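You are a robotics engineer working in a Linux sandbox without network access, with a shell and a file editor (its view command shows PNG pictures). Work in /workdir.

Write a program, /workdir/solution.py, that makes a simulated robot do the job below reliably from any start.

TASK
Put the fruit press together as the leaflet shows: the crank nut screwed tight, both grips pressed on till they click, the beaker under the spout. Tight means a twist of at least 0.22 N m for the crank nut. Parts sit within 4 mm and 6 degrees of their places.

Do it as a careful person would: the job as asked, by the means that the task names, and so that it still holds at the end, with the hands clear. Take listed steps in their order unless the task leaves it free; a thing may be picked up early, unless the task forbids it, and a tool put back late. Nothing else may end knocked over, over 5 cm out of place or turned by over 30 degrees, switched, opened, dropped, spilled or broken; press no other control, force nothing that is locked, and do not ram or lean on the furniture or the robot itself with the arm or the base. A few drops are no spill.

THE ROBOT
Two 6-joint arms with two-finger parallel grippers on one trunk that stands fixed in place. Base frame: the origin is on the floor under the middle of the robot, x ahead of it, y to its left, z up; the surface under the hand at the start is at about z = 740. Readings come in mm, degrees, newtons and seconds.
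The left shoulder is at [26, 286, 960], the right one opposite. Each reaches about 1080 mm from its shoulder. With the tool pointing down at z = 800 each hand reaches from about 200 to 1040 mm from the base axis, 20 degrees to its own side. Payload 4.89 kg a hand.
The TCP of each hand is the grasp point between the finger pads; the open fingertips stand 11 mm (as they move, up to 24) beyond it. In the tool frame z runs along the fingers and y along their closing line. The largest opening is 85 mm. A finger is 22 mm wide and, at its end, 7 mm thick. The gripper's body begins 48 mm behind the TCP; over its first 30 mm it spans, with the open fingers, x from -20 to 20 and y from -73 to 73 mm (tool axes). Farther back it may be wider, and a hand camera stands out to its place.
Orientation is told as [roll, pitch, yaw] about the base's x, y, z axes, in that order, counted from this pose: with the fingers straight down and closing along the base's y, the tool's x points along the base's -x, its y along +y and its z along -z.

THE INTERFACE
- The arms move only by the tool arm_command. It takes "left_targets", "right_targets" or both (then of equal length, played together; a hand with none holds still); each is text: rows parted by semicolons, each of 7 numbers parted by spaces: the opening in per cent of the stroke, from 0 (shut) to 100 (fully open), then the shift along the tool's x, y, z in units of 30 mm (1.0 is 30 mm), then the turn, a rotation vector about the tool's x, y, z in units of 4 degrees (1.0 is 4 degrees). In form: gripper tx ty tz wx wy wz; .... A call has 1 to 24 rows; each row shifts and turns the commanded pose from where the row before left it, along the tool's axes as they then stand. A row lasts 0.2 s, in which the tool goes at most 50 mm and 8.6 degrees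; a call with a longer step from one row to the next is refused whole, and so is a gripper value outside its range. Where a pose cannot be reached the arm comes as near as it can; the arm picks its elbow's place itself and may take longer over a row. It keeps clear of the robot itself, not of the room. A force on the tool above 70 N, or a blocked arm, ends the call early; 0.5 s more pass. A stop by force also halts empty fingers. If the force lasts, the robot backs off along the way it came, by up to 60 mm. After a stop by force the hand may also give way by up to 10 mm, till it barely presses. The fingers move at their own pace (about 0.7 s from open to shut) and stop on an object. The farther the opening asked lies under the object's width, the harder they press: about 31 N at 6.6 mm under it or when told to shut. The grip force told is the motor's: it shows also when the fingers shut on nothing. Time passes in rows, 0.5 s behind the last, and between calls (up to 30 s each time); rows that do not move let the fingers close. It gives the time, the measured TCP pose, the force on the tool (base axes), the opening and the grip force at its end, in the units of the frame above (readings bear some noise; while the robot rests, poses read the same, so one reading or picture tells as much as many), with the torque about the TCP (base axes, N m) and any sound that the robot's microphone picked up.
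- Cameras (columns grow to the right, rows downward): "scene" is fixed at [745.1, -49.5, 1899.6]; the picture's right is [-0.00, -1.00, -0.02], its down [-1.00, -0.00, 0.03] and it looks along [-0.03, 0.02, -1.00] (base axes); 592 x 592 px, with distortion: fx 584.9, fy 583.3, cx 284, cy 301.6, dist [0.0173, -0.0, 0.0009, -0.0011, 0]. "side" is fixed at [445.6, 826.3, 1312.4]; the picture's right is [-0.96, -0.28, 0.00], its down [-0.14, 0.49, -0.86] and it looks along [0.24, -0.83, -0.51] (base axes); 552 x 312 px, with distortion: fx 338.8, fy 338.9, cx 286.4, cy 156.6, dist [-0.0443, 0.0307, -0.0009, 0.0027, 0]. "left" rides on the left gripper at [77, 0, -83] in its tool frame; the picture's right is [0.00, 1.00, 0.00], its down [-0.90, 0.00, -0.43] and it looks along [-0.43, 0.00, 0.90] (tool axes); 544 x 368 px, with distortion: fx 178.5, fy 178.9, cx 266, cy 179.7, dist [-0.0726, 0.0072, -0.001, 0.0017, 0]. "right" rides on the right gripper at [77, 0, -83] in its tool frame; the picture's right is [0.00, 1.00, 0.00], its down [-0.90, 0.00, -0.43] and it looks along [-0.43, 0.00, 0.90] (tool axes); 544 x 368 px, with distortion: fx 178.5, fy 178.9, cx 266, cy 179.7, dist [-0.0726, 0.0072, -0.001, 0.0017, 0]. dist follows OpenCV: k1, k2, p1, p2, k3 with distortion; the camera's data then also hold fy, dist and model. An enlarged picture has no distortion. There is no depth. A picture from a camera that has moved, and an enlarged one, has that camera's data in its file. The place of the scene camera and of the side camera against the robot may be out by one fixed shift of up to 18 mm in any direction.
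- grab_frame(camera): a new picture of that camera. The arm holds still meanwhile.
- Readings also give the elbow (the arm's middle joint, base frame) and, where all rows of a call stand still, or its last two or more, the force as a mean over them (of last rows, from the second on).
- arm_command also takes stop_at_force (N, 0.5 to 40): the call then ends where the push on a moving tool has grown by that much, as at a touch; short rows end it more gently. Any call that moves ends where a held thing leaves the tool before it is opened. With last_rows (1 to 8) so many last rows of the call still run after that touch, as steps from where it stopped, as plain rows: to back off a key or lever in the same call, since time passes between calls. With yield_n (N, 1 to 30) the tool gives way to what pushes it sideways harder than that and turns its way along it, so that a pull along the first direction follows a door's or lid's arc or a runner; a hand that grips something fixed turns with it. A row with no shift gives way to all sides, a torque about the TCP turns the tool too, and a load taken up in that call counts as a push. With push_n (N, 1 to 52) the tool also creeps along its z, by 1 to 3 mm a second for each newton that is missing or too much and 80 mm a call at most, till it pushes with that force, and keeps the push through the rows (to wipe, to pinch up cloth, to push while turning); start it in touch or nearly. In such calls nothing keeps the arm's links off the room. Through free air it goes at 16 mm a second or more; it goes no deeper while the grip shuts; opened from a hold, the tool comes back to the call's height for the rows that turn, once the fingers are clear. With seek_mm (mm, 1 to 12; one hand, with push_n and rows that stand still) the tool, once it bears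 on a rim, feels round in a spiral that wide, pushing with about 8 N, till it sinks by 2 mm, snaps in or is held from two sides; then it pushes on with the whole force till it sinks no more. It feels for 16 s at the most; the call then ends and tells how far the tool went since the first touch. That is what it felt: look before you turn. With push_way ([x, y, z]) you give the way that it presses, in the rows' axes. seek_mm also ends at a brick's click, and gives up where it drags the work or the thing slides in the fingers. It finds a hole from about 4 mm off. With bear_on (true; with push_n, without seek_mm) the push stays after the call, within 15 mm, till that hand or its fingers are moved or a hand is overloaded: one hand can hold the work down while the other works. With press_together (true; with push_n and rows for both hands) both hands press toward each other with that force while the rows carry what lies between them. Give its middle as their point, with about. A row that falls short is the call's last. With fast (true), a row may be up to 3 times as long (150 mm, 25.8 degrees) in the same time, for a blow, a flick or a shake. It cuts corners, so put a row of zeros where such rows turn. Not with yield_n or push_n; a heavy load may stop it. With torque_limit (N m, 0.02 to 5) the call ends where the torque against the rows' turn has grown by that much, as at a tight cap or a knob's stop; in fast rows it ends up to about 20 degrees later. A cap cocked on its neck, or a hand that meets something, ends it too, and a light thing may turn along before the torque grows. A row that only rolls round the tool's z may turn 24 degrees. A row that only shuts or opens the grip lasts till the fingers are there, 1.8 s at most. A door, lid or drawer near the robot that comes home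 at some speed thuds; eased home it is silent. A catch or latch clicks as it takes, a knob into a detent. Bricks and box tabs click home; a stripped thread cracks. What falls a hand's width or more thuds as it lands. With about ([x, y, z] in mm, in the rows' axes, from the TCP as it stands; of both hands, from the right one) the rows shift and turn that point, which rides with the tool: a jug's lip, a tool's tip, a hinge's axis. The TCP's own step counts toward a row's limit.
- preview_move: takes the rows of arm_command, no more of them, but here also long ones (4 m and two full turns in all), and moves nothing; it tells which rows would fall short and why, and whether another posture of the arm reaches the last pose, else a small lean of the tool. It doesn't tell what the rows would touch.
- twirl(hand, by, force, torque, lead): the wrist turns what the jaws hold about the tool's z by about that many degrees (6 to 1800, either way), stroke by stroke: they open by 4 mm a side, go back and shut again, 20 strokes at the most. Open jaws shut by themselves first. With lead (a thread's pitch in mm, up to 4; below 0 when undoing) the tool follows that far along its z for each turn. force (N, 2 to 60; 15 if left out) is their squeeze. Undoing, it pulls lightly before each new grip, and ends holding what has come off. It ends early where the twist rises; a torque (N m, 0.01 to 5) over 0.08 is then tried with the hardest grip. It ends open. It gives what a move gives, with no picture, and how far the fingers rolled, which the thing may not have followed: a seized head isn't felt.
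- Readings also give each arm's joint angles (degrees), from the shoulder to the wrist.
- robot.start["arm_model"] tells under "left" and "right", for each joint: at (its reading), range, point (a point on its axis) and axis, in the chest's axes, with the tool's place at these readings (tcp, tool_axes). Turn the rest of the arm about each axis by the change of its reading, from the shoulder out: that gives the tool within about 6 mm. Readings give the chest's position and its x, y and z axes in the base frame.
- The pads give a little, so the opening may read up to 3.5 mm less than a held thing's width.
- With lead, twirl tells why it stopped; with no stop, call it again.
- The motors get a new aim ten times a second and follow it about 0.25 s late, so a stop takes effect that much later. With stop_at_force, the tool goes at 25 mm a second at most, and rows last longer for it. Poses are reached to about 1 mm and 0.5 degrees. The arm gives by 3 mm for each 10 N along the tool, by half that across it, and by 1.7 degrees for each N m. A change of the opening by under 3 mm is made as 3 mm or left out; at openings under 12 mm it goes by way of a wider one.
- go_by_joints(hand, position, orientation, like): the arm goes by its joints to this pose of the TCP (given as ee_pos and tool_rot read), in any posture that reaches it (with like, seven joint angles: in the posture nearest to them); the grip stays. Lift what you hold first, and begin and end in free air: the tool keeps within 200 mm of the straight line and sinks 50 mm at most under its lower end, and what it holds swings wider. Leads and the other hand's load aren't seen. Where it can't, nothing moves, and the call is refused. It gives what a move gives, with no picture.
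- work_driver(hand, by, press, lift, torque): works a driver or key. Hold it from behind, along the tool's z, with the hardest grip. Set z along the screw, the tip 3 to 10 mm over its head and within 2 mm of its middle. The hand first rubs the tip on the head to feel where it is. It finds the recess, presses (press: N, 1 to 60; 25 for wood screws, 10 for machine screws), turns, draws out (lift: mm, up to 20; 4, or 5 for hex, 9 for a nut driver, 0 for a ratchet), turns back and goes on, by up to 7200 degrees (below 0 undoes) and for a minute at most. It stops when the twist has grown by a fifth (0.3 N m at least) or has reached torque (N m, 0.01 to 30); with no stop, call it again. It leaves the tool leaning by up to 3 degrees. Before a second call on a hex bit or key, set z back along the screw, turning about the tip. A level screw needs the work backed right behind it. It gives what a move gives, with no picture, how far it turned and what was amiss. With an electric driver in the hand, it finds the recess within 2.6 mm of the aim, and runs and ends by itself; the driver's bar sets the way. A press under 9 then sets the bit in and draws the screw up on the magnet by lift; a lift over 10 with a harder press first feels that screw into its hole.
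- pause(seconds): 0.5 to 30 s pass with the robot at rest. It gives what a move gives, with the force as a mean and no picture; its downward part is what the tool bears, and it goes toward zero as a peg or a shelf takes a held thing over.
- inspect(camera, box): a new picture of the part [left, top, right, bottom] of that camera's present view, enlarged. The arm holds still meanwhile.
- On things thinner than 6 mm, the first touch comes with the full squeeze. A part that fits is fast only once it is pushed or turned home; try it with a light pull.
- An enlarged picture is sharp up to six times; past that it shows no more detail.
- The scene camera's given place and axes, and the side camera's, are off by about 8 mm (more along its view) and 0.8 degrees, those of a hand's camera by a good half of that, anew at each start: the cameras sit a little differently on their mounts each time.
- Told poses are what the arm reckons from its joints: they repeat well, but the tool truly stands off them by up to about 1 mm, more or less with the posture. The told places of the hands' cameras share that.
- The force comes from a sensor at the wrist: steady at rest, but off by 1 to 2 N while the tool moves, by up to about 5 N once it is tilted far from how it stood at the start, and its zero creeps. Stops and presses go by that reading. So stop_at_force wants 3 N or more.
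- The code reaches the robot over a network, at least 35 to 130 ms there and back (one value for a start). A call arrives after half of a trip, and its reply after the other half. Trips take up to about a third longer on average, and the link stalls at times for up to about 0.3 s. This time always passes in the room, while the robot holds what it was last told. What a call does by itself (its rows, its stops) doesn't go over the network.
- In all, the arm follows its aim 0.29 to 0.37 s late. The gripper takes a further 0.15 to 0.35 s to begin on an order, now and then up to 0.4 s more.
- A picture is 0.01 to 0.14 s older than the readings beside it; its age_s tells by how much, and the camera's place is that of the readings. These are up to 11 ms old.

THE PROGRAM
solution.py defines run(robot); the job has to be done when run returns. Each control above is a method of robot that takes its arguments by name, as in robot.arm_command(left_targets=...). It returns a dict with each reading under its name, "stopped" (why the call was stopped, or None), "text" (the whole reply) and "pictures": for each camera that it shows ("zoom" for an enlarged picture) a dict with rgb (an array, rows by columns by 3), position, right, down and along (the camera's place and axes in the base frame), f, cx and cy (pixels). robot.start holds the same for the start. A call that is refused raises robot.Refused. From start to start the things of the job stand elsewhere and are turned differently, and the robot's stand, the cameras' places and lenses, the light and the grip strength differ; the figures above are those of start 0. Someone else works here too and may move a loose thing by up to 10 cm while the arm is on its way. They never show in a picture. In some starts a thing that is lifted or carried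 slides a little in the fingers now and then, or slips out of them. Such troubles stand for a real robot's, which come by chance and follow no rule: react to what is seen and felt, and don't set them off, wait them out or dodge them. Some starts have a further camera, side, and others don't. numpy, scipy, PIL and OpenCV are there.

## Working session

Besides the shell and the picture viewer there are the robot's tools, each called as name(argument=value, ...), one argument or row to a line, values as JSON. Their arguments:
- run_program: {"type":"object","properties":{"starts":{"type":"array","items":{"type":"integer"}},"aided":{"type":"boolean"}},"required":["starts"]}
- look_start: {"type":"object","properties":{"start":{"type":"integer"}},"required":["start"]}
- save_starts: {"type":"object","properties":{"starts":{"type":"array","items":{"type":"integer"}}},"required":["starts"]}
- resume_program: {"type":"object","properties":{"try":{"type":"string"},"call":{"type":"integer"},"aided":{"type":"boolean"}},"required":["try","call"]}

Start 0 reads:
time: 0.0
left_ee_pos: [536.9, 160.7, 1128.6]
left_tool_rot: [0.0, 0.0, 0.0]
left_force: [0.0, 0.0, 0.0]
left_wrist_torque: [0.0, 0.0, 0.0]
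left_opening: 85.2
left_grasp_force: 0.0
left_joint angles: [14.2, 4.6, 0.0, 87.3, 91.9, 90.0, 14.2]
left_elbow: [92.2, 404.8, 1384.1]
right_ee_pos: [604.5, -222.5, 1048.8]
right_tool_rot: [0.0, 0.0, 0.0]
right_force: [0.0, 0.0, 0.0]
right_wrist_torque: [0.0, 0.0, 0.0]
right_opening: 85.2
right_grasp_force: 0.0
right_joint angles: [6.6, 11.0, 0.0, 91.7, 102.8, 90.0, 6.5]
right_elbow: [140.0, -404.0, 1377.1]
chest position: [0.1, 0.0, 960.3]
chest axes: [[1.0, -0.0002, 0.0], [0.0002, 1.0, 0.0], [0.0, 0.0, 1.0]]
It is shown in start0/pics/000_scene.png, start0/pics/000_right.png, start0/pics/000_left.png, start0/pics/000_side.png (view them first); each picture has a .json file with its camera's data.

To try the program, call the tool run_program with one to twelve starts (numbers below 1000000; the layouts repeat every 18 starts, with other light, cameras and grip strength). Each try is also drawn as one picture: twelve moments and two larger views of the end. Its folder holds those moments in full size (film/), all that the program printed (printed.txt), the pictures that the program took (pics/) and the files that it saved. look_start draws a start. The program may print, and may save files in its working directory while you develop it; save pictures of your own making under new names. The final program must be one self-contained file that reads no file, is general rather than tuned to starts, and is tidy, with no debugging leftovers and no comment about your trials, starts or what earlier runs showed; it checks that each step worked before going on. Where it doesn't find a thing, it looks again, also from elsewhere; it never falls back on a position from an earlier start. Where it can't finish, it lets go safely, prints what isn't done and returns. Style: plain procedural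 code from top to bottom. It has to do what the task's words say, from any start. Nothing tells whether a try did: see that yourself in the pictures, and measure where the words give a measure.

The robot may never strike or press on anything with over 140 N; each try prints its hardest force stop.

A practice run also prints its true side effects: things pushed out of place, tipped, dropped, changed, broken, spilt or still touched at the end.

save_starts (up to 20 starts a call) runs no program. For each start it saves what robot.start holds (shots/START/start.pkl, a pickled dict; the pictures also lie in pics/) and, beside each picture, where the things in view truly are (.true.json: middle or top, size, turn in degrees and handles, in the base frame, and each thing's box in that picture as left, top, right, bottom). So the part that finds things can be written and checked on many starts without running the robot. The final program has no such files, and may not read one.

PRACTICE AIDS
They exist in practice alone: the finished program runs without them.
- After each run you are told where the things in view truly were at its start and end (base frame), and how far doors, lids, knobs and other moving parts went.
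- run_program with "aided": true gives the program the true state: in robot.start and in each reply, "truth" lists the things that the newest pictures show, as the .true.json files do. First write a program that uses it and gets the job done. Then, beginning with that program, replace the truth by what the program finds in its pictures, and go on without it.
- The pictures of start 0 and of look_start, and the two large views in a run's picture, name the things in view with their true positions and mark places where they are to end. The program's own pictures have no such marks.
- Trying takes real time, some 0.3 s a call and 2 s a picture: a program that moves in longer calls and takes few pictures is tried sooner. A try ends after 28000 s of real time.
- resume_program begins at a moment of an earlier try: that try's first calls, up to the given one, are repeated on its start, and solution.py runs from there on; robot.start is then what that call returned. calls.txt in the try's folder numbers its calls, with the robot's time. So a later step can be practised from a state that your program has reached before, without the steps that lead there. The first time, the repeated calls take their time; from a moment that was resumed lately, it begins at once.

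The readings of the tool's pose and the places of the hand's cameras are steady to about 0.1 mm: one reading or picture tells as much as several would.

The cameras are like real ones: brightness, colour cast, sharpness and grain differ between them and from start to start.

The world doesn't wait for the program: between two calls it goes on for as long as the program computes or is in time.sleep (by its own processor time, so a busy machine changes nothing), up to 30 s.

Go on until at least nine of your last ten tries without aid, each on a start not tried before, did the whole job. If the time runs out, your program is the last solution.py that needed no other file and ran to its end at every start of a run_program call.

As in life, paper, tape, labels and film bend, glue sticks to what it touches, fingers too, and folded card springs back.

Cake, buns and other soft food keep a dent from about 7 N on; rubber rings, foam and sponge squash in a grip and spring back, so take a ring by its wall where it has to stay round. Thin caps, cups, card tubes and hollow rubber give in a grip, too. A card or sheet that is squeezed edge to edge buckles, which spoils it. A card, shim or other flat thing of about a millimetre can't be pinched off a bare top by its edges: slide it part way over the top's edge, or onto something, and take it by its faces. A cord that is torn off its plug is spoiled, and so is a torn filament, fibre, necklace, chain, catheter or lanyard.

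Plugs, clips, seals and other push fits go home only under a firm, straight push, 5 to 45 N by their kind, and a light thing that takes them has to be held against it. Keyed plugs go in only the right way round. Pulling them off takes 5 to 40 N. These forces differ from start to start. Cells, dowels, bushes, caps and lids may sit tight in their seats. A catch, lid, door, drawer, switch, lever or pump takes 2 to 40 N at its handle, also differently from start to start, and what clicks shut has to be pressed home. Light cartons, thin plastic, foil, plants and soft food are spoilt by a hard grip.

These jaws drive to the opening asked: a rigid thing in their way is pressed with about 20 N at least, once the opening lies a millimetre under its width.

```bash
cd /workdir; ls -laR . | head -60; nproc; free -g; python3 -c "import cv2, numpy, scipy; print(cv2.__version__, numpy.__version__, scipy.__version__)"; pip list 2>/dev/null
```

```text
.:
total 16
drwxr-xr-x  4 agent agent 4096 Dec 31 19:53 .
drwxr-xr-x 22 root  root  4096 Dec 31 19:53 ..
drwxr-xr-x  2 agent agent 4096 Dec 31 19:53 pics
drwxr-xr-x  3 agent agent 4096 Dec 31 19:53 start0

./pics:
total 8
drwxr-xr-x 2 agent agent 4096 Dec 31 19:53 .
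drwxr-xr-x 4 agent agent 4096 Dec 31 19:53 ..

./start0:
total 12
drwxr-xr-x 3 agent agent 4096 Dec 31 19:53 .
drwxr-xr-x 4 agent agent 4096 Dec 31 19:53 ..
drwxr-xr-x 2 agent agent 4096 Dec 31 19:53 pics

./start0/pics:
total 1624
drwxr-xr-x 2 agent agent   4096 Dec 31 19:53 .
drwxr-xr-x 3 agent agent   4096 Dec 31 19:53 ..
-rw-r--r-- 1 agent agent    268 Jan  1  1970 000_left.json
-rw-r--r-- 1 agent agent 393413 Jan  1  1970 000_left.png
-rw-r--r-- 1 agent agent    268 Jan  1  1970 000_right.json
-rw-r--r-- 1 agent agent 353619 Jan  1  1970 000_right.png
-rw-r--r-- 1 agent agent    277 Jan  1  1970 000_scene.json
-rw-r--r-- 1 agent agent 545434 Jan  1  1970 000_scene.png
-rw-r--r-- 1 agent agent    276 Jan  1  1970 000_side.json
-rw-r--r-- 1 agent agent 333384 Jan  1  1970 000_side.png
2
               total        used        free      shared  buff/cache   available
Mem:               3           0           3           0           0           3
Swap:              0           0           0
4.12.0 2.3.5 1.16.1
```

View /workdir/start0/pics/000_scene.png

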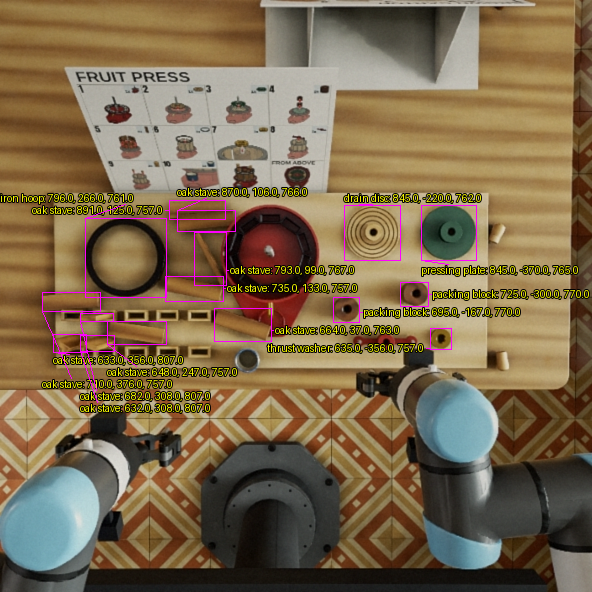

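View /workdir/start0/pics/000_right.png

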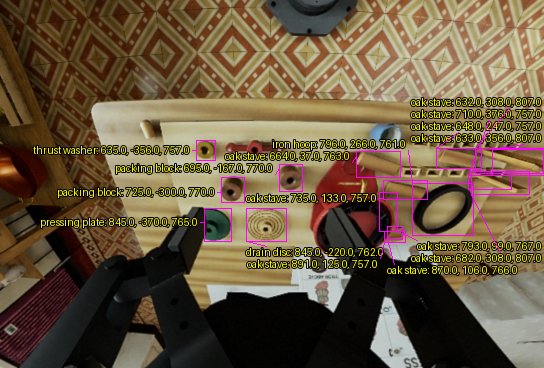

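View /workdir/start0/pics/000_left.png

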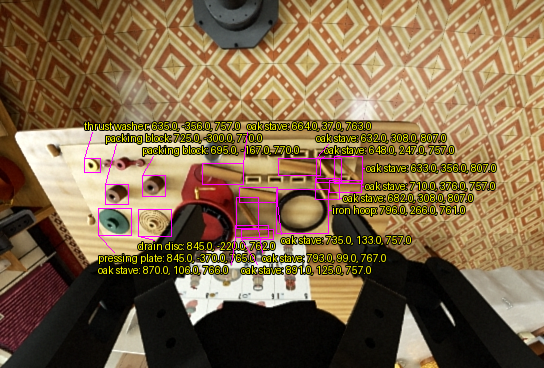

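View /workdir/start0/pics/000_side.png

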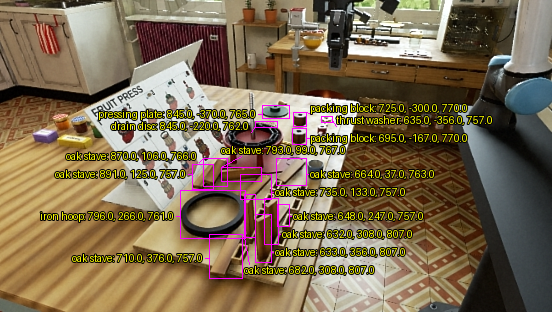

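save_starts(
  starts=[0,1,2,3,4,5,6,7,8,9,10,11,12,13,14,15,16,17],
)

```text
shots/0: start.pkl, pics/000_scene.true.json, pics/000_right.true.json, pics/000_left.true.json, pics/000_side.true.json
shots/1: start.pkl, pics/000_scene.true.json, pics/000_right.true.json, pics/000_left.true.json, pics/000_side.true.json
shots/2: start.pkl, pics/000_scene.true.json, pics/000_right.true.json, pics/000_left.true.json, pics/000_side.true.json
shots/3: start.pkl, pics/000_scene.true.json, pics/000_right.true.json, pics/000_left.true.json, pics/000_side.true.json
shots/4: start.pkl, pics/000_scene.true.json, pics/000_right.true.json, pics/000_left.true.json, pics/000_side.true.json
shots/5: start.pkl, pics/000_scene.true.json, pics/000_right.true.json, pics/000_left.true.json, pics/000_side.true.json
shots/6: start.pkl, pics/000_scene.true.json, pics/000_right.true.json, pics/000_left.true.json, pics/000_side.true.json
shots/7: start.pkl, pics/000_scene.true.json, pics/000_right.true.json, pics/000_left.true.json, pics/000_side.true.json
shots/8: start.pkl, pics/000_scene.true.json, pics/000_right.true.json, pics/000_left.true.json, pics/000_side.true.json
shots/9: start.pkl, pics/000_scene.true.json, pics/000_right.true.json, pics/000_left.true.json, pics/000_side.true.json
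shots/10: start.pkl, pics/000_scene.true.json, pics/000_right.true.json, pics/000_left.true.json, pics/000_side.true.json
shots/11: start.pkl, pics/000_scene.true.json, pics/000_right.true.json, pics/000_left.true.json, pics/000_side.true.json
shots/12: start.pkl, pics/000_scene.true.json, pics/000_right.true.json, pics/000_left.true.json, pics/000_side.true.json
shots/13: start.pkl, pics/000_scene.true.json, pics/000_right.true.json, pics/000_left.true.json, pics/000_side.true.json
shots/14: start.pkl, pics/000_scene.true.json, pics/000_right.true.json, pics/000_left.true.json, pics/000_side.true.json
shots/15: start.pkl, pics/000_scene.true.json, pics/000_right.true.json, pics/000_left.true.json, pics/000_side.true.json
shots/16: start.pkl, pics/000_scene.true.json, pics/000_right.true.json, pics/000_left.true.json, pics/000_side.true.json
shots/17: start.pkl, pics/000_scene.true.json, pics/000_right.true.json, pics/000_left.true.json, pics/000_side.true.json
```

```bash
cd /workdir; cat start0/pics/*.json; ls -R shots | head -40
```

```text
{"position": [460.5, 160.8, 1212.3], "right": [0.001, 1.0, 0.0018], "down": [0.902, -0.0017, 0.4319], "along": [0.4319, 0.0012, -0.902], "f": 178.5, "cx": 266.0, "cy": 179.7, "fy": 178.9, "dist": [-0.0726, 0.0072, -0.001, 0.0017, 0], "model": "radial", "age_s": 0.036}{"position": [527.2, -222.8, 1132.1], "right": [0.0004, 1.0, 0.0015], "down": [0.9019, -0.001, 0.432], "along": [0.432, 0.0011, -0.9019], "f": 178.5, "cx": 266.0, "cy": 179.7, "fy": 178.9, "dist": [-0.0726, 0.0072, -0.001, 0.0017, 0], "model": "radial", "age_s": 0.02}{"position": [745.1, -49.5, 1899.6], "right": [-0.0002, -0.9999, -0.0163], "down": [-0.9995, -0.0003, 0.0323], "along": [-0.0323, 0.0163, -0.9993], "f": 584.9, "cx": 284.0, "cy": 301.6, "fy": 583.3, "dist":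 [0.0173, -0.0, 0.0009, -0.0011, 0], "model": "radial", "age_s": 0.068}{"position": [445.6, 826.3, 1312.4], "right": [-0.9601, -0.2798, 0.0], "down": [-0.1425, 0.4888, -0.8607], "along": [0.2408, -0.8263, -0.5091], "f": 338.8, "cx": 286.4, "cy": 156.6, "fy": 338.9, "dist": [-0.0443, 0.0307, -0.0009, 0.0027, 0], "model": "radial", "age_s": 0.049}shots:
0
1
10
11
12
13
14
15
16
17
2
3
4
5
6
7
8
9

shots/0:
pics
start.pkl

shots/0/pics:
000_left.json
000_left.png
000_left.true.json
000_right.json
000_right.png
000_right.true.json
000_scene.json
000_scene.png
000_scene.true.json
000_side.json
000_side.png
000_side.true.json

shots/1:
pics
```

```bash
cd /workdir; cat shots/0/pics/000_scene.true.json; echo; python3 -c "
import pickle
d=pickle.load(open('shots/0/start.pkl','rb'))
for k,v in d.items():
    if k=='pictures':
        for c,p in v.items(): print(c,{a:(b if a!='rgb' else b.shape) for a,b in p.items()})
    else: print(k,repr(v))
"
```

```text
{"time_s": 0.0, "things": [{"name": "drain disc", "centre": [845.0, -220.0, 762.0], "size": [108.0, 108.0, 20.0], "yaw": -90.0, "tilt": 0, "foot_top_z": [752.0, 772.0], "box": [344, 205, 400, 260]}, {"name": "pressing plate", "centre": [845.0, -370.0, 765.0], "size": [108.0, 108.0, 26.0], "yaw": -90.0, "tilt": 0, "foot_top_z": [752.0, 778.0], "box": [421, 205, 476, 260]}, {"name": "packing block", "centre": [695.0, -167.0, 770.0], "size": [48.0, 48.0, 36.0], "yaw": -46.0, "tilt": 0, "foot_top_z": [752.0, 788.0], "box": [333, 297, 359, 322]}, {"name": "packing block", "centre": [725.0, -300.0, 770.0], "size": [48.0, 48.0, 36.0], "yaw": -90.0, "tilt": 0, "foot_top_z": [752.0, 788.0], "box": [400, 282, 428, 306]}, {"name": "thrust washer", "centre": [635.0, -356.0, 757.0], "size": [40.0, 40.0, 10.0], "yaw": -130.0, "tilt": 0, "foot_top_z":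 [752.0, 762.0], "box": [430, 328, 451, 349]}, {"name": "oak stave", "centre": [633.0, 356.0, 807.0], "size": [31.0, 10.0, 110.0], "yaw": -125.0, "tilt": 0, "foot_top_z": [752.0, 862.0], "box": [53, 334, 86, 352]}, {"name": "oak stave", "centre": [664.0, 37.0, 763.0], "size": [31.0, 10.0, 110.0], "yaw": 162.0, "tilt": 84, "foot_top_z": [752.0, 775.0], "box": [214, 308, 271, 341]}, {"name": "oak stave", "centre": [648.0, 247.0, 757.0], "size": [31.0, 10.0, 110.0], "yaw": -8.0, "tilt": 90, "foot_top_z": [752.0, 762.0], "box": [107, 321, 166, 344]}, {"name": "oak stave", "centre": [735.0, 133.0, 757.0], "size": [31.0, 10.0, 110.0], "yaw": 169.0, "tilt": 90, "foot_top_z": [752.0, 762.0], "box": [165, 276, 223, 301]}, {"name": "oak stave", "centre": [793.0, 99.0, 767.0], "size": [31.0, 10.0, 110.0], "yaw": 173.0, "tilt": 90, "foot_top_z": [752.0, 783.0], "box": [194, 232, 226, 285]}, {"name": "oak stave", "centre": [710.0, 376.0, 757.0], "size": [31.0, 10.0, 110.0], "yaw": 4.0, "tilt": 90, "foot_top_z": [752.0, 762.0], "box": [42, 292, 100, 311]}, {"name": "oak stave", "centre": [682.0, 308.0, 807.0], "size": [31.0, 10.0, 110.0], "yaw": -90.0, "tilt": 0, "foot_top_z": [752.0, 862.0], "box": [80, 313, 113, 321]}, {"name": "oak stave", "centre": [632.0, 308.0, 807.0], "size": [31.0, 10.0, 110.0], "yaw": -111.0, "tilt": 0, "foot_top_z": [752.0, 862.0], "box": [80, 335, 114, 351]}, {"name": "oak stave", "centre": [891.0, 125.0, 757.0], "size": [31.0, 10.0, 110.0], "yaw": -178.0, "tilt": 90, "foot_top_z": [752.0, 762.0], "box": [169, 200, 225, 219]}, {"name": "oak stave", "centre": [870.0, 106.0, 766.0], "size": [31.0, 10.0, 110.0], "yaw": -174.0, "tilt": 89, "foot_top_z": [757.0, 775.0], "box": [177, 210, 235, 231]}, {"name": "iron hoop", "centre": [796.0, 266.0, 761.0], "size":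 [155.0, 155.0, 19.0], "yaw": -83.0, "tilt": 0, "foot_top_z": [752.0, 771.0], "box": [85, 218, 166, 297]}]}
stopped None
text 'time: 0.0\nleft_ee_pos: [536.9, 160.7, 1128.6]\nleft_tool_rot: [0.0, 0.0, 0.0]\nleft_force: [0.0, 0.0, 0.0]\nleft_wrist_torque: [0.0, 0.0, 0.0]\nleft_opening: 85.2\nleft_grasp_force: 0.0\nleft_joint angles: [14.2, 4.6, 0.0, 87.3, 91.9, 90.0, 14.2]\nleft_elbow: [92.2, 404.8, 1384.1]\nright_ee_pos: [604.5, -222.5, 1048.8]\nright_tool_rot: [0.0, 0.0, 0.0]\nright_force: [0.0, 0.0, 0.0]\nright_wrist_torque: [0.0, 0.0, 0.0]\nright_opening: 85.2\nright_grasp_force: 0.0\nright_joint angles: [6.6, 11.0, 0.0, 91.7, 102.8, 90.0, 6.5]\nright_elbow: [140.0, -404.0, 1377.1]\nchest position: [0.1, 0.0, 960.3]\nchest axes: [[1.0, -0.0002, 0.0], [0.0002, 1.0, 0.0], [0.0, 0.0, 1.0]]'
time 0.0
left_ee_pos [536.9, 160.7, 1128.6]
left_tool_rot [0.0, 0.0, 0.0]
left_force [0.0, 0.0, 0.0]
left_wrist_torque [0.0, 0.0, 0.0]
left_opening 85.2
left_grasp_force 0.0
left_joint angles [14.2, 4.6, 0.0, 87.3, 91.9, 90.0, 14.2]
left_elbow [92.2, 404.8, 1384.1]
right_ee_pos [604.5, -222.5, 1048.8]
right_tool_rot [0.0, 0.0, 0.0]
right_force [0.0, 0.0, 0.0]
right_wrist_torque [0.0, 0.0, 0.0]
right_opening 85.2
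right_grasp_force 0.0
right_joint angles [6.6, 11.0, 0.0, 91.7, 102.8, 90.0, 6.5]
right_elbow [140.0, -404.0, 1377.1]
chest position [0.1, 0.0, 960.3]
chest axes [[1.0, -0.0002, 0.0], [0.0002, 1.0, 0.0], [0.0, 0.0, 1.0]]
scene {'position': array([ 745.1,  -49.5, 1899.6]), 'right': array([-2.000e-04, -9.999e-01, -1.630e-02]), 'down': array([-9.995e-01, -3.000e-04,  3.230e-02]), 'along': array([-0.0323,  0.0163, -0.9993]), 'f': 584.9, 'cx': 284.0, 'cy': 301.6, 'fy': 583.3, 'dist': array([ 0.0173, -0.    ,  0.0009, -0.0011,  0.    ]), 'model': 'radial', 'age_s': 0.068, 'rgb': (592, 592, 3)}
right {'position': array([ 527.2, -222.8, 1132.1]), 'right': array([4.0e-04, 1.0e+00, 1.5e-03]), 'down': array([ 0.9019, -0.001 ,  0.432 ]), 'along': array([ 0.432 ,  0.0011, -0.9019]), 'f': 178.5, 'cx': 266.0, 'cy': 179.7, 'fy': 178.9, 'dist': array([-0.0726,  0.0072, -0.001 ,  0.0017,  0.    ]), 'model': 'radial', 'age_s': 0.02, 'rgb': (368, 544, 3)}
left {'position': array([ 460.5,  160.8, 1212.3]), 'right': array([0.001 , 1.    , 0.0018]), 'down': array([ 0.902 , -0.0017,  0.4319]), 'along': array([ 0.4319,  0.0012, -0.902 ]), 'f': 178.5, 'cx': 266.0, 'cy': 179.7, 'fy': 178.9, 'dist': array([-0.0726,  0.0072, -0.001 ,  0.0017,  0.    ]), 'model': 'radial', 'age_s': 0.036, 'rgb': (368, 544, 3)}
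side {'position': array([ 445.6,  826.3, 1312.4]), 'right': array([-0.9601, -0.2798,  0.    ]), 'down': array([-0.1425,  0.4888, -0.8607]), 'along': array([ 0.2408, -0.8263, -0.5091]), 'f': 338.8, 'cx': 286.4, 'cy': 156.6, 'fy': 338.9, 'dist': array([-0.0443,  0.0307, -0.0009,  0.0027,  0.    ]), 'model': 'radial', 'age_s': 0.049, 'rgb': (312, 552, 3)}
arm_model {'left': {'at': [14.23, 4.63, 0.0, 87.26, 91.9, 89.98, 14.24], 'range': [[-170.0, 170.0], [-95.0, 112.0], [0.0, 0.0], [2.0, 164.0], [-66.0, 273.0], [-170.0, 170.0], [-175.0, 175.0]], 'point': [[60.0, 420.0, 0.0], [26.1, 286.2, 0.0], [26.1, 286.2, 0.0], [91.5, 404.8, 423.6], [471.3, 308.5, 410.7], [440.1, 185.4, 410.7], [537.0, 160.8, 310.7]], 'axis': [[0.0, 0.0, -1.0], [0.2458, 0.9693, 0.0], [0.0, 0.0, 0.0], [0.2458, 0.9693, 0.0], [-0.2458, -0.9693, 0.0], [0.9693, -0.2458, 0.0001], [-0.0001, 0.0003, 1.0]], 'slides': [False, False, False, False, False, False, False], 'tcp': [537.0, 160.7, 168.6], 'tool_axes': [[-1.0, -0.0001, -0.0001], [-0.0001, 1.0, -0.0003], [0.0001, -0.0003, -1.0]]}, 'right': {'at': [6.59, 10.98, 0.0, 91.75, 102.77, 90.03, 6.55], 'range': [[-170.0, 170.0], [-95.0, 112.0], [0.0, 0.0], [2.0, 164.0], [-66.0, 273.0], [-170.0, 170.0], [-175.0, 175.0]], 'point': [[60.0, -420.0, 0.0], [44.2, -282.9, 0.0], [44.2, -282.9, 0.0], [139.6, -403.8, 417.2], [519.5, -359.9, 330.8], [504.9, -233.7, 330.8], [604.3, -222.3, 230.9]], 'axis': [[0.0, 0.0, 1.0], [-0.1148, 0.9934, 0.0], [0.0, 0.0, 0.0], [-0.1148, 0.9934, 0.0], [0.1148, -0.9934, 0.0], [-0.9934, -0.1148, -0.0007], [0.0007, -0.0005, -1.0]], 'slides': [False, False, False, False, False, False, False], 'tcp': [604.4, -222.4, 88.9], 'tool_axes': [[-1.0, -0.0007, -0.0007], [-0.0007, 1.0, -0.0005], [0.0007, -0.0005, -1.0]]}}
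```

```bash
cd /workdir; mkdir -p tmp; python3 -c "
import cv2, numpy as np
ims=[cv2.imread(f'shots/{i}/pics/000_scene.png') for i in range(18)]
print([i.shape for i in ims])
for k in range(3):
    s=[cv2.resize(i,(592,592)) for i in ims[k*6:k*6+6]]
    cv2.imwrite(f'tmp/m{k}.png',np.vstack([np.hstack(s[:3]),np.hstack(s[3:])]))
"
```

```text
[(592, 592, 3), (592, 592, 3), (592, 592, 3), (592, 592, 3), (592, 592, 3), (592, 592, 3), (592, 592, 3), (592, 592, 3), (592, 592, 3), (592, 592, 3), (592, 592, 3), (592, 592, 3), (592, 592, 3), (592, 592, 3), (592, 592, 3), (592, 592, 3), (592, 592, 3), (592, 592, 3)]
```

View /workdir/tmp/m0.png

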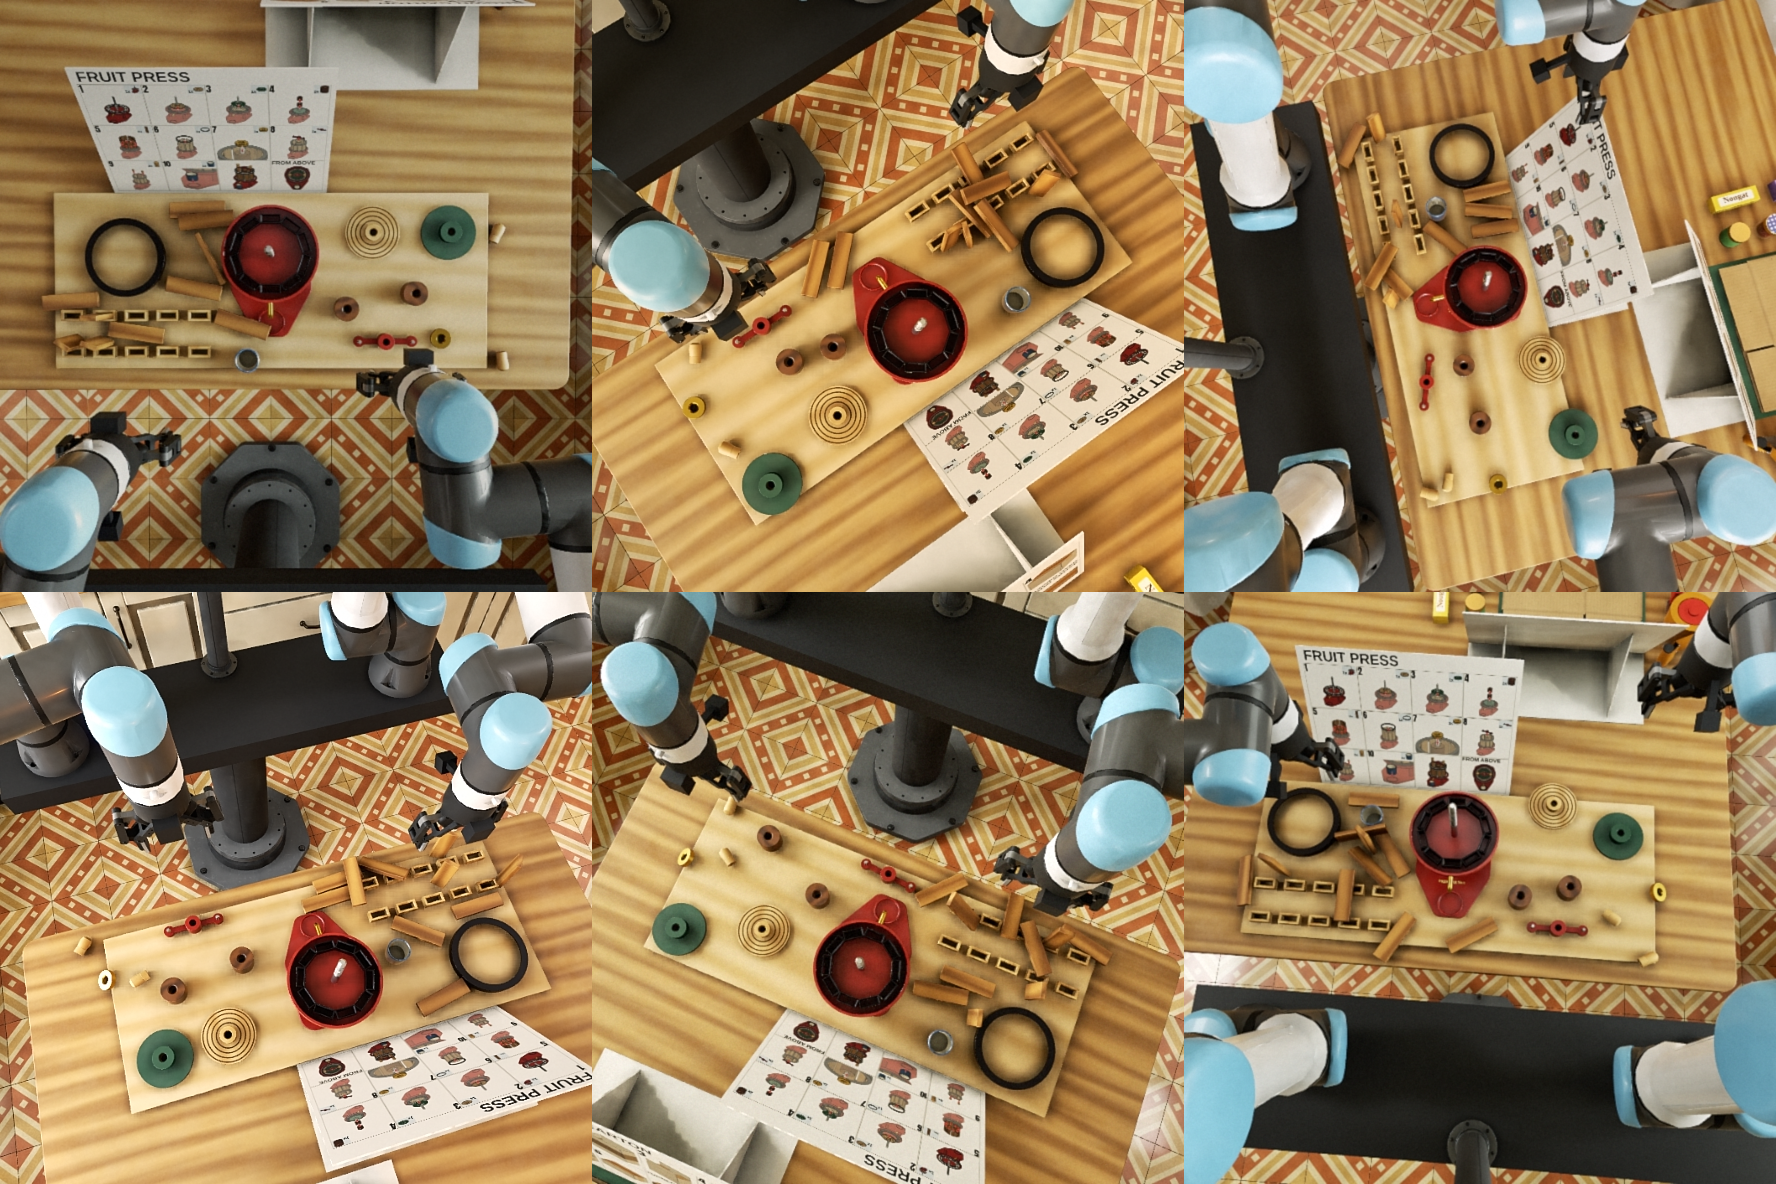

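View /workdir/tmp/m1.png

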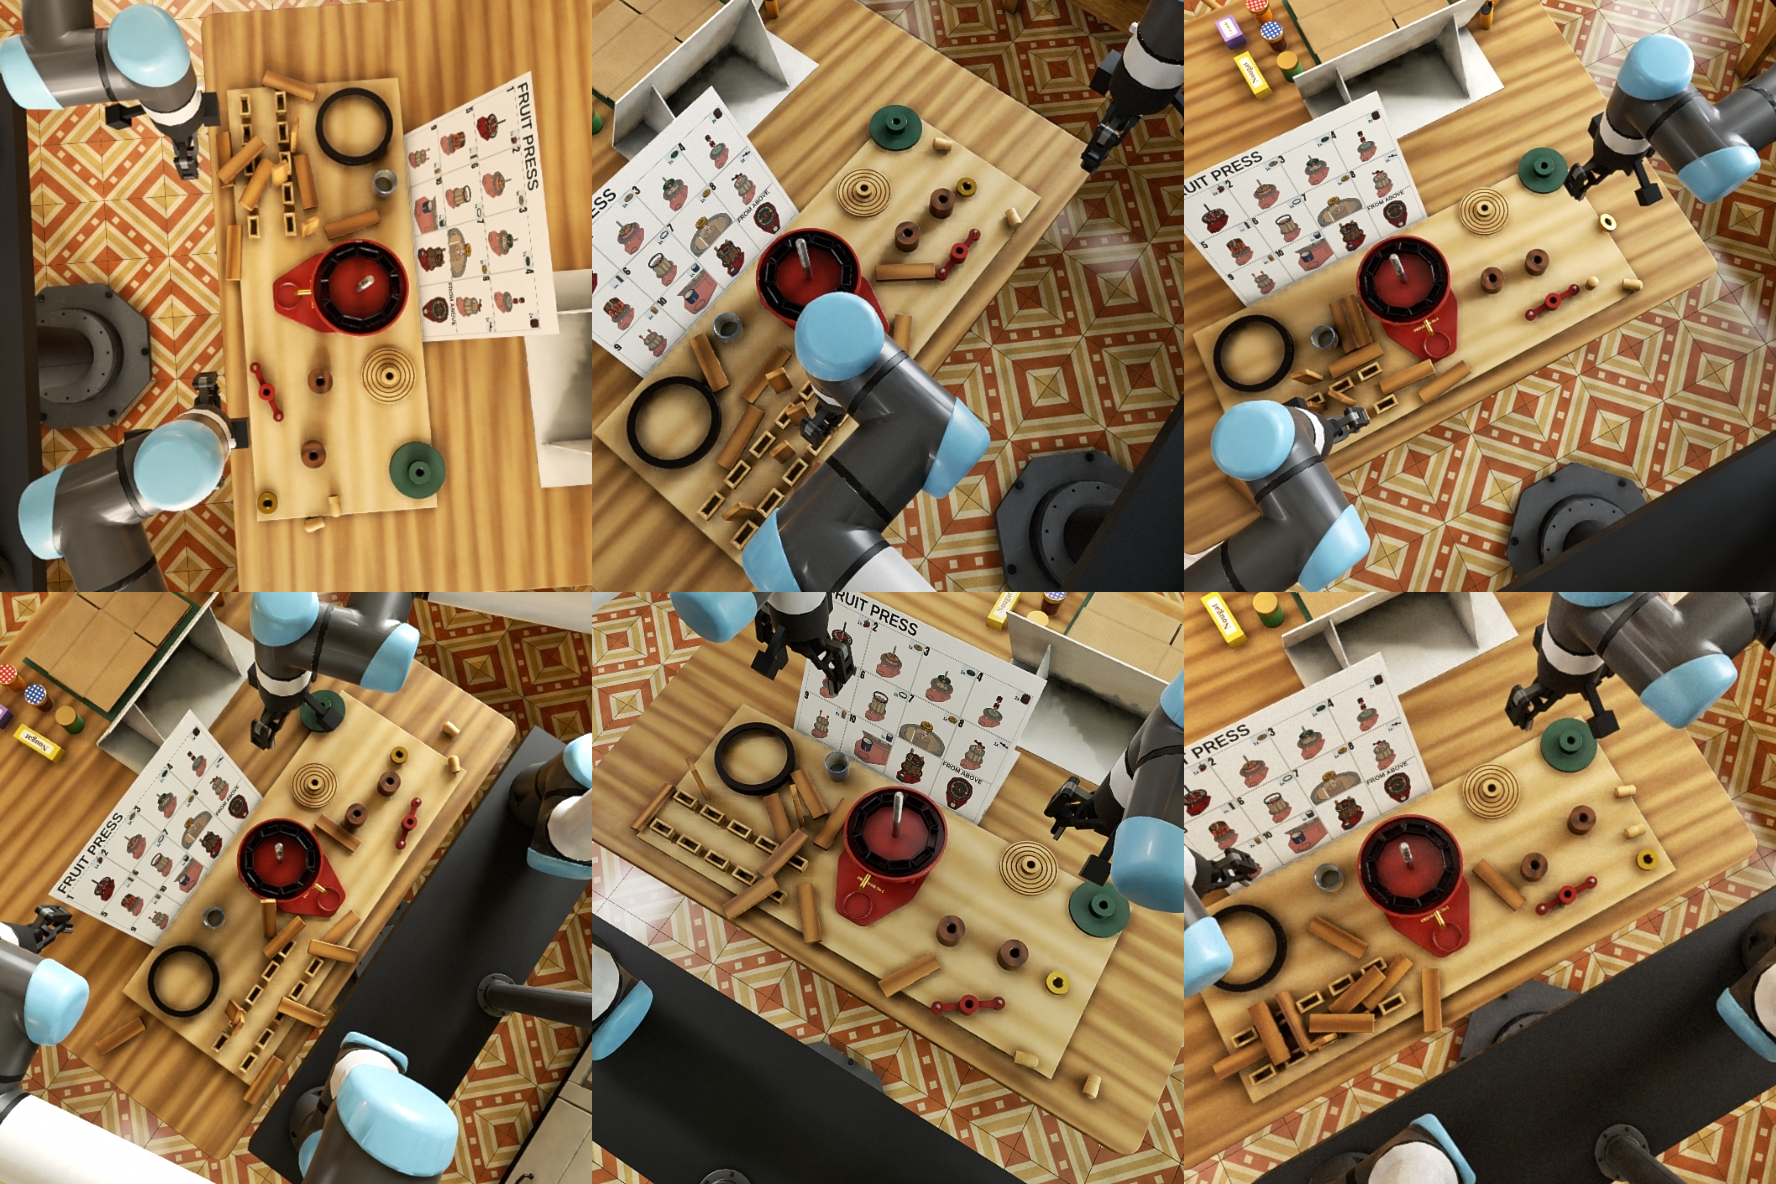

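View /workdir/tmp/m2.png

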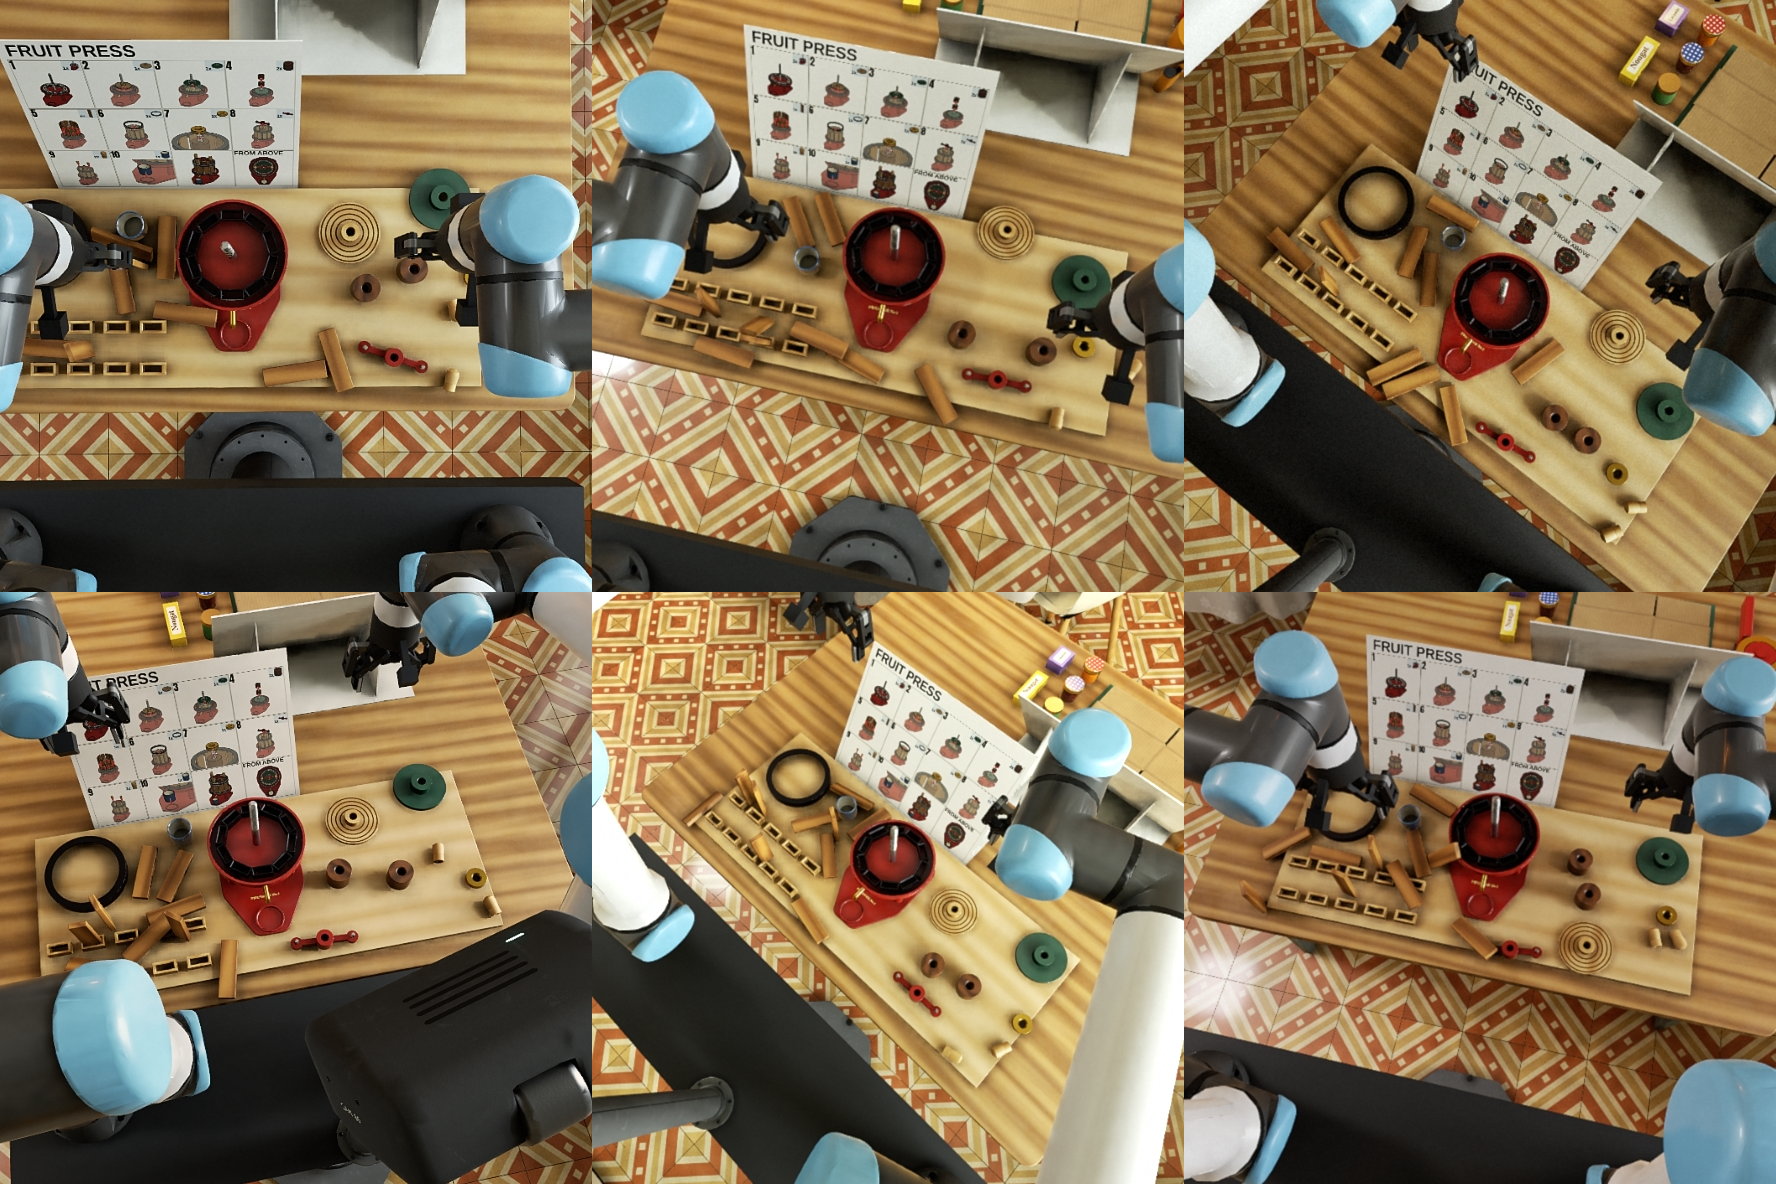

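```bash
cd /workdir; cat > solution.py <<'EOF'
import numpy as np, cv2
def sv(n,p): cv2.imwrite(n+'.png', p['rgb'][:,:,::-1])
def run(robot):
    print(dir(robot))
    print(robot.start.keys())
    print(robot.start.get('truth'))
    for i,b in enumerate([[60,60,345,200],[70,80,170,165],[140,80,240,165],[230,80,340,165],[90,120,200,195],[170,120,270,195],[240,120,340,195],[210,195,330,345],[330,190,520,380],[40,190,240,380]]):
        r=robot.inspect(camera='scene',box=b)
        if i==0: print({k:v for k,v in r.items() if k!='pictures'}); print({k:(v if k!='rgb' else v.shape) for k,v in r['pictures']['zoom'].items()})
        sv(f'z{i}',r['pictures']['zoom'])
EOF
python3 - <<'EOF'
import json,glob
for i in range(18):
    names={}
    for f in glob.glob(f'/workdir/shots/{i}/pics/*.true.json'):
        for t in json.load(open(f))['things']:
            names[(t['name'],tuple(t['centre']))]=t
    print(i, sorted(set(k[0] for k in names)), len(names), len(glob.glob(f'/workdir/shots/{i}/pics/*.png')))
EOF
```

```text
0 ['drain disc', 'iron hoop', 'oak stave', 'packing block', 'pressing plate', 'thrust washer'] 16 4
1 ['drain disc', 'iron hoop', 'oak stave', 'packing block', 'pressing plate', 'thrust washer'] 16 4
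2 ['drain disc', 'iron hoop', 'oak stave', 'packing block', 'pressing plate', 'thrust washer'] 16 4
3 ['drain disc', 'iron hoop', 'oak stave', 'packing block', 'pressing plate', 'thrust washer'] 16 4
4 ['drain disc', 'iron hoop', 'oak stave', 'packing block', 'pressing plate', 'thrust washer'] 16 4
5 ['drain disc', 'iron hoop', 'oak stave', 'packing block', 'pressing plate', 'thrust washer'] 16 4
6 ['drain disc', 'iron hoop', 'oak stave', 'packing block', 'pressing plate', 'thrust washer'] 16 4
7 ['drain disc', 'iron hoop', 'oak stave', 'packing block', 'pressing plate', 'thrust washer'] 16 4
8 ['drain disc', 'iron hoop', 'oak stave', 'packing block', 'pressing plate', 'thrust washer'] 16 4
9 ['drain disc', 'iron hoop', 'oak stave', 'packing block', 'pressing plate', 'thrust washer'] 16 4
10 ['drain disc', 'iron hoop', 'oak stave', 'packing block', 'pressing plate', 'thrust washer'] 16 4
11 ['drain disc', 'iron hoop', 'oak stave', 'packing block', 'pressing plate', 'thrust washer'] 16 4
12 ['drain disc', 'iron hoop', 'oak stave', 'packing block', 'pressing plate', 'thrust washer'] 16 4
13 ['drain disc', 'iron hoop', 'oak stave', 'packing block', 'pressing plate', 'thrust washer'] 16 4
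14 ['drain disc', 'iron hoop', 'oak stave', 'packing block', 'pressing plate', 'thrust washer'] 16 4
15 ['drain disc', 'iron hoop', 'oak stave', 'packing block', 'pressing plate', 'thrust washer'] 16 4
16 ['drain disc', 'iron hoop', 'oak stave', 'packing block', 'pressing plate', 'thrust washer'] 16 4
17 ['drain disc', 'iron hoop', 'oak stave', 'packing block', 'pressing plate', 'thrust washer'] 16 4
```

run_program(
  starts=[0],
  aided=true,
)

```text
start 0: the program ran to its end; ended at 1 s after 10 calls; force stops 0; side effects: none; picture: runs/002_start0/film.png
truly, at the start (base frame, mm): drain disc middle [845.0, -220.0, 762.0], turned -90.0 degrees; pressing plate middle [845.0, -370.0, 765.0], turned -90.0 degrees; packing block middle [695.0, -167.0, 770.0], turned -46.0 degrees; packing block middle [725.0, -300.0, 770.0], turned -90.0 degrees; thrust washer middle [635.0, -356.0, 757.0], turned -130.0 degrees; oak stave middle [633.0, 356.0, 807.0], turned -125.0 degrees; oak stave middle [664.0, 37.0, 763.0], turned 162.0 degrees; oak stave middle [648.0, 247.0, 757.0], turned -8.0 degrees; oak stave middle [735.0, 133.0, 757.0], turned 169.0 degrees; oak stave middle [793.0, 99.0, 767.0], turned 173.0 degrees; oak stave middle [710.0, 376.0, 757.0], turned 4.0 degrees; oak stave middle [682.0, 308.0, 807.0], turned -90.0 degrees; oak stave middle [632.0, 308.0, 807.0], turned -111.0 degrees; oak stave middle [891.0, 125.0, 757.0], turned -178.0 degrees; oak stave middle [870.0, 106.0, 766.0], turned -174.0 degrees; iron hoop middle [796.0, 266.0, 761.0], turned -83.0 degrees
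truly, at the end (base frame, mm): drain disc middle [845.0, -220.0, 762.0], turned -90.0 degrees; pressing plate middle [845.0, -370.0, 765.0], turned -90.0 degrees; packing block middle [695.0, -167.0, 770.0], turned -46.0 degrees; packing block middle [725.0, -300.0, 770.0], turned -90.0 degrees; thrust washer middle [635.0, -356.0, 757.0], turned -130.0 degrees; oak stave middle [633.0, 356.0, 807.0], turned -125.0 degrees; oak stave middle [664.0, 37.0, 763.0], turned 162.0 degrees; oak stave middle [648.0, 247.0, 757.0], turned -8.0 degrees; oak stave middle [735.0, 133.0, 757.0], turned 169.0 degrees; oak stave middle [793.0, 99.0, 767.0], turned 173.0 degrees; oak stave middle [710.0, 376.0, 757.0], turned 4.0 degrees; oak stave middle [682.0, 308.0, 807.0], turned -90.0 degrees; oak stave middle [632.0, 308.0, 807.0], turned -111.0 degrees; oak stave middle [891.0, 125.0, 757.0], turned -178.0 degrees; oak stave middle [870.0, 106.0, 766.0], turned -174.0 degrees; iron hoop middle [796.0, 266.0, 761.0], turned -83.0 degrees
0, 762.0], 'size': [108.0, 108.0, 20.0], 'yaw': -90.0, 'tilt': 0, 'foot_top_z': [752.0, 772.0]}, {'name': 'pressing plate', 'centre': [845.0, -370.0, 765.0], 'size': [108.0, 108.0, 26.0], 'yaw': -90.0, 'tilt': 0, 'foot_top_z': [752.0, 778.0]}, {'name': 'packing block', 'centre': [695.0, -167.0, 770.0], 'size': [48.0, 48.0, 36.0], 'yaw': -46.0, 'tilt': 0, 'foot_top_z': [752.0, 788.0]}, {'name': 'packing block', 'centre': [725.0, -300.0, 770.0], 'size': [48.0, 48.0, 36.0], 'yaw': -90.0, 'tilt': 0, 'foot_top_z': [752.0, 788.0]}, {'name': 'thrust washer', 'centre': [635.0, -356.0, 757.0], 'size': [40.0, 40.0, 10.0], 'yaw': -130.0, 'tilt': 0, 'foot_top_z': [752.0, 762.0]}, {'name': 'oak stave', 'centre': [633.0, 356.0, 807.0], 'size': [31.0, 10.0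, 110.0], 'yaw': -125.0, 'tilt': 0, 'foot_top_z': [752.0, 862.0]}, {'name': 'oak stave', 'centre': [664.0, 37.0, 763.0], 'size': [31.0, 10.0, 110.0], 'yaw': 162.0, 'tilt': 84, 'foot_top_z': [752.0, 775.0]}, {'name': 'oak stave', 'centre': [648.0, 247.0, 757.0], 'size': [31.0, 10.0, 110.0], 'yaw': -8.0, 'tilt': 90, 'foot_top_z': [752.0, 762.0]}, {'name': 'oak stave', 'centre': [735.0, 133.0, 757.0], 'size': [31.0, 10.0, 110.0], 'yaw': 169.0, 'tilt': 90, 'foot_top_z': [752.0, 762.0]}, {'name': 'oak stave', 'centre': [793.0, 99.0, 767.0], 'size': [31.0, 10.0, 110.0], 'yaw': 173.0, 'tilt': 90, 'foot_top_z': [752.0, 783.0]}, {'name': 'oak stave', 'centre': [710.0, 376.0, 757.0], 'size': [31.0, 10.0, 110.0], 'yaw': 4.0, 'tilt': 90, 'foot_top_z': [752.0, 762.0]}, {'name': 'oak stave', 'centre': [682.0, 308.0, 807.0], 'size': [31.0, 10.0, 110.0], 'yaw': -90.0, 'tilt': 0, 'foot_top_z': [752.0, 862.0]}, {'name': 'oak stave', 'centre': [632.0, 308.0, 807.0], 'size': [31.0, 10.0, 110.0], 'yaw': -111.0, 'tilt': 0, 'foot_top_z': [752.0, 862.0]}, {'name': 'oak stave', 'centre': [891.0, 125.0, 757.0], 'size': [31.0, 10.0, 110.0], 'yaw': -178.0, 'tilt': 90, 'foot_top_z': [752.0, 762.0]}, {'name': 'oak stave', 'centre': [870.0, 106.0, 766.0], 'size': [31.0, 10.0, 110.0], 'yaw': -174.0, 'tilt': 89, 'foot_top_z': [757.0, 775.0]}, {'name': 'iron hoop', 'centre': [796.0, 266.0, 761.0], 'size': [155.0, 155.0, 19.0], 'yaw': -83.0, 'tilt': 0, 'foot_top_z': [752.0, 771.0]}]}
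{'position': array([ 745.1,  -49.5, 1899.6]), 'right': array([-2.000e-04, -9.999e-01, -1.630e-02]), 'down': array([-9.995e-01, -3.000e-04,  3.230e-02]), 'along': array([-0.0323,  0.0163, -0.9993]), 'f': 1218.8, 'cx': 464.7, 'cy': 642.7, 'age_s': 0.082, 'rgb': (592, 592, 3)}
```

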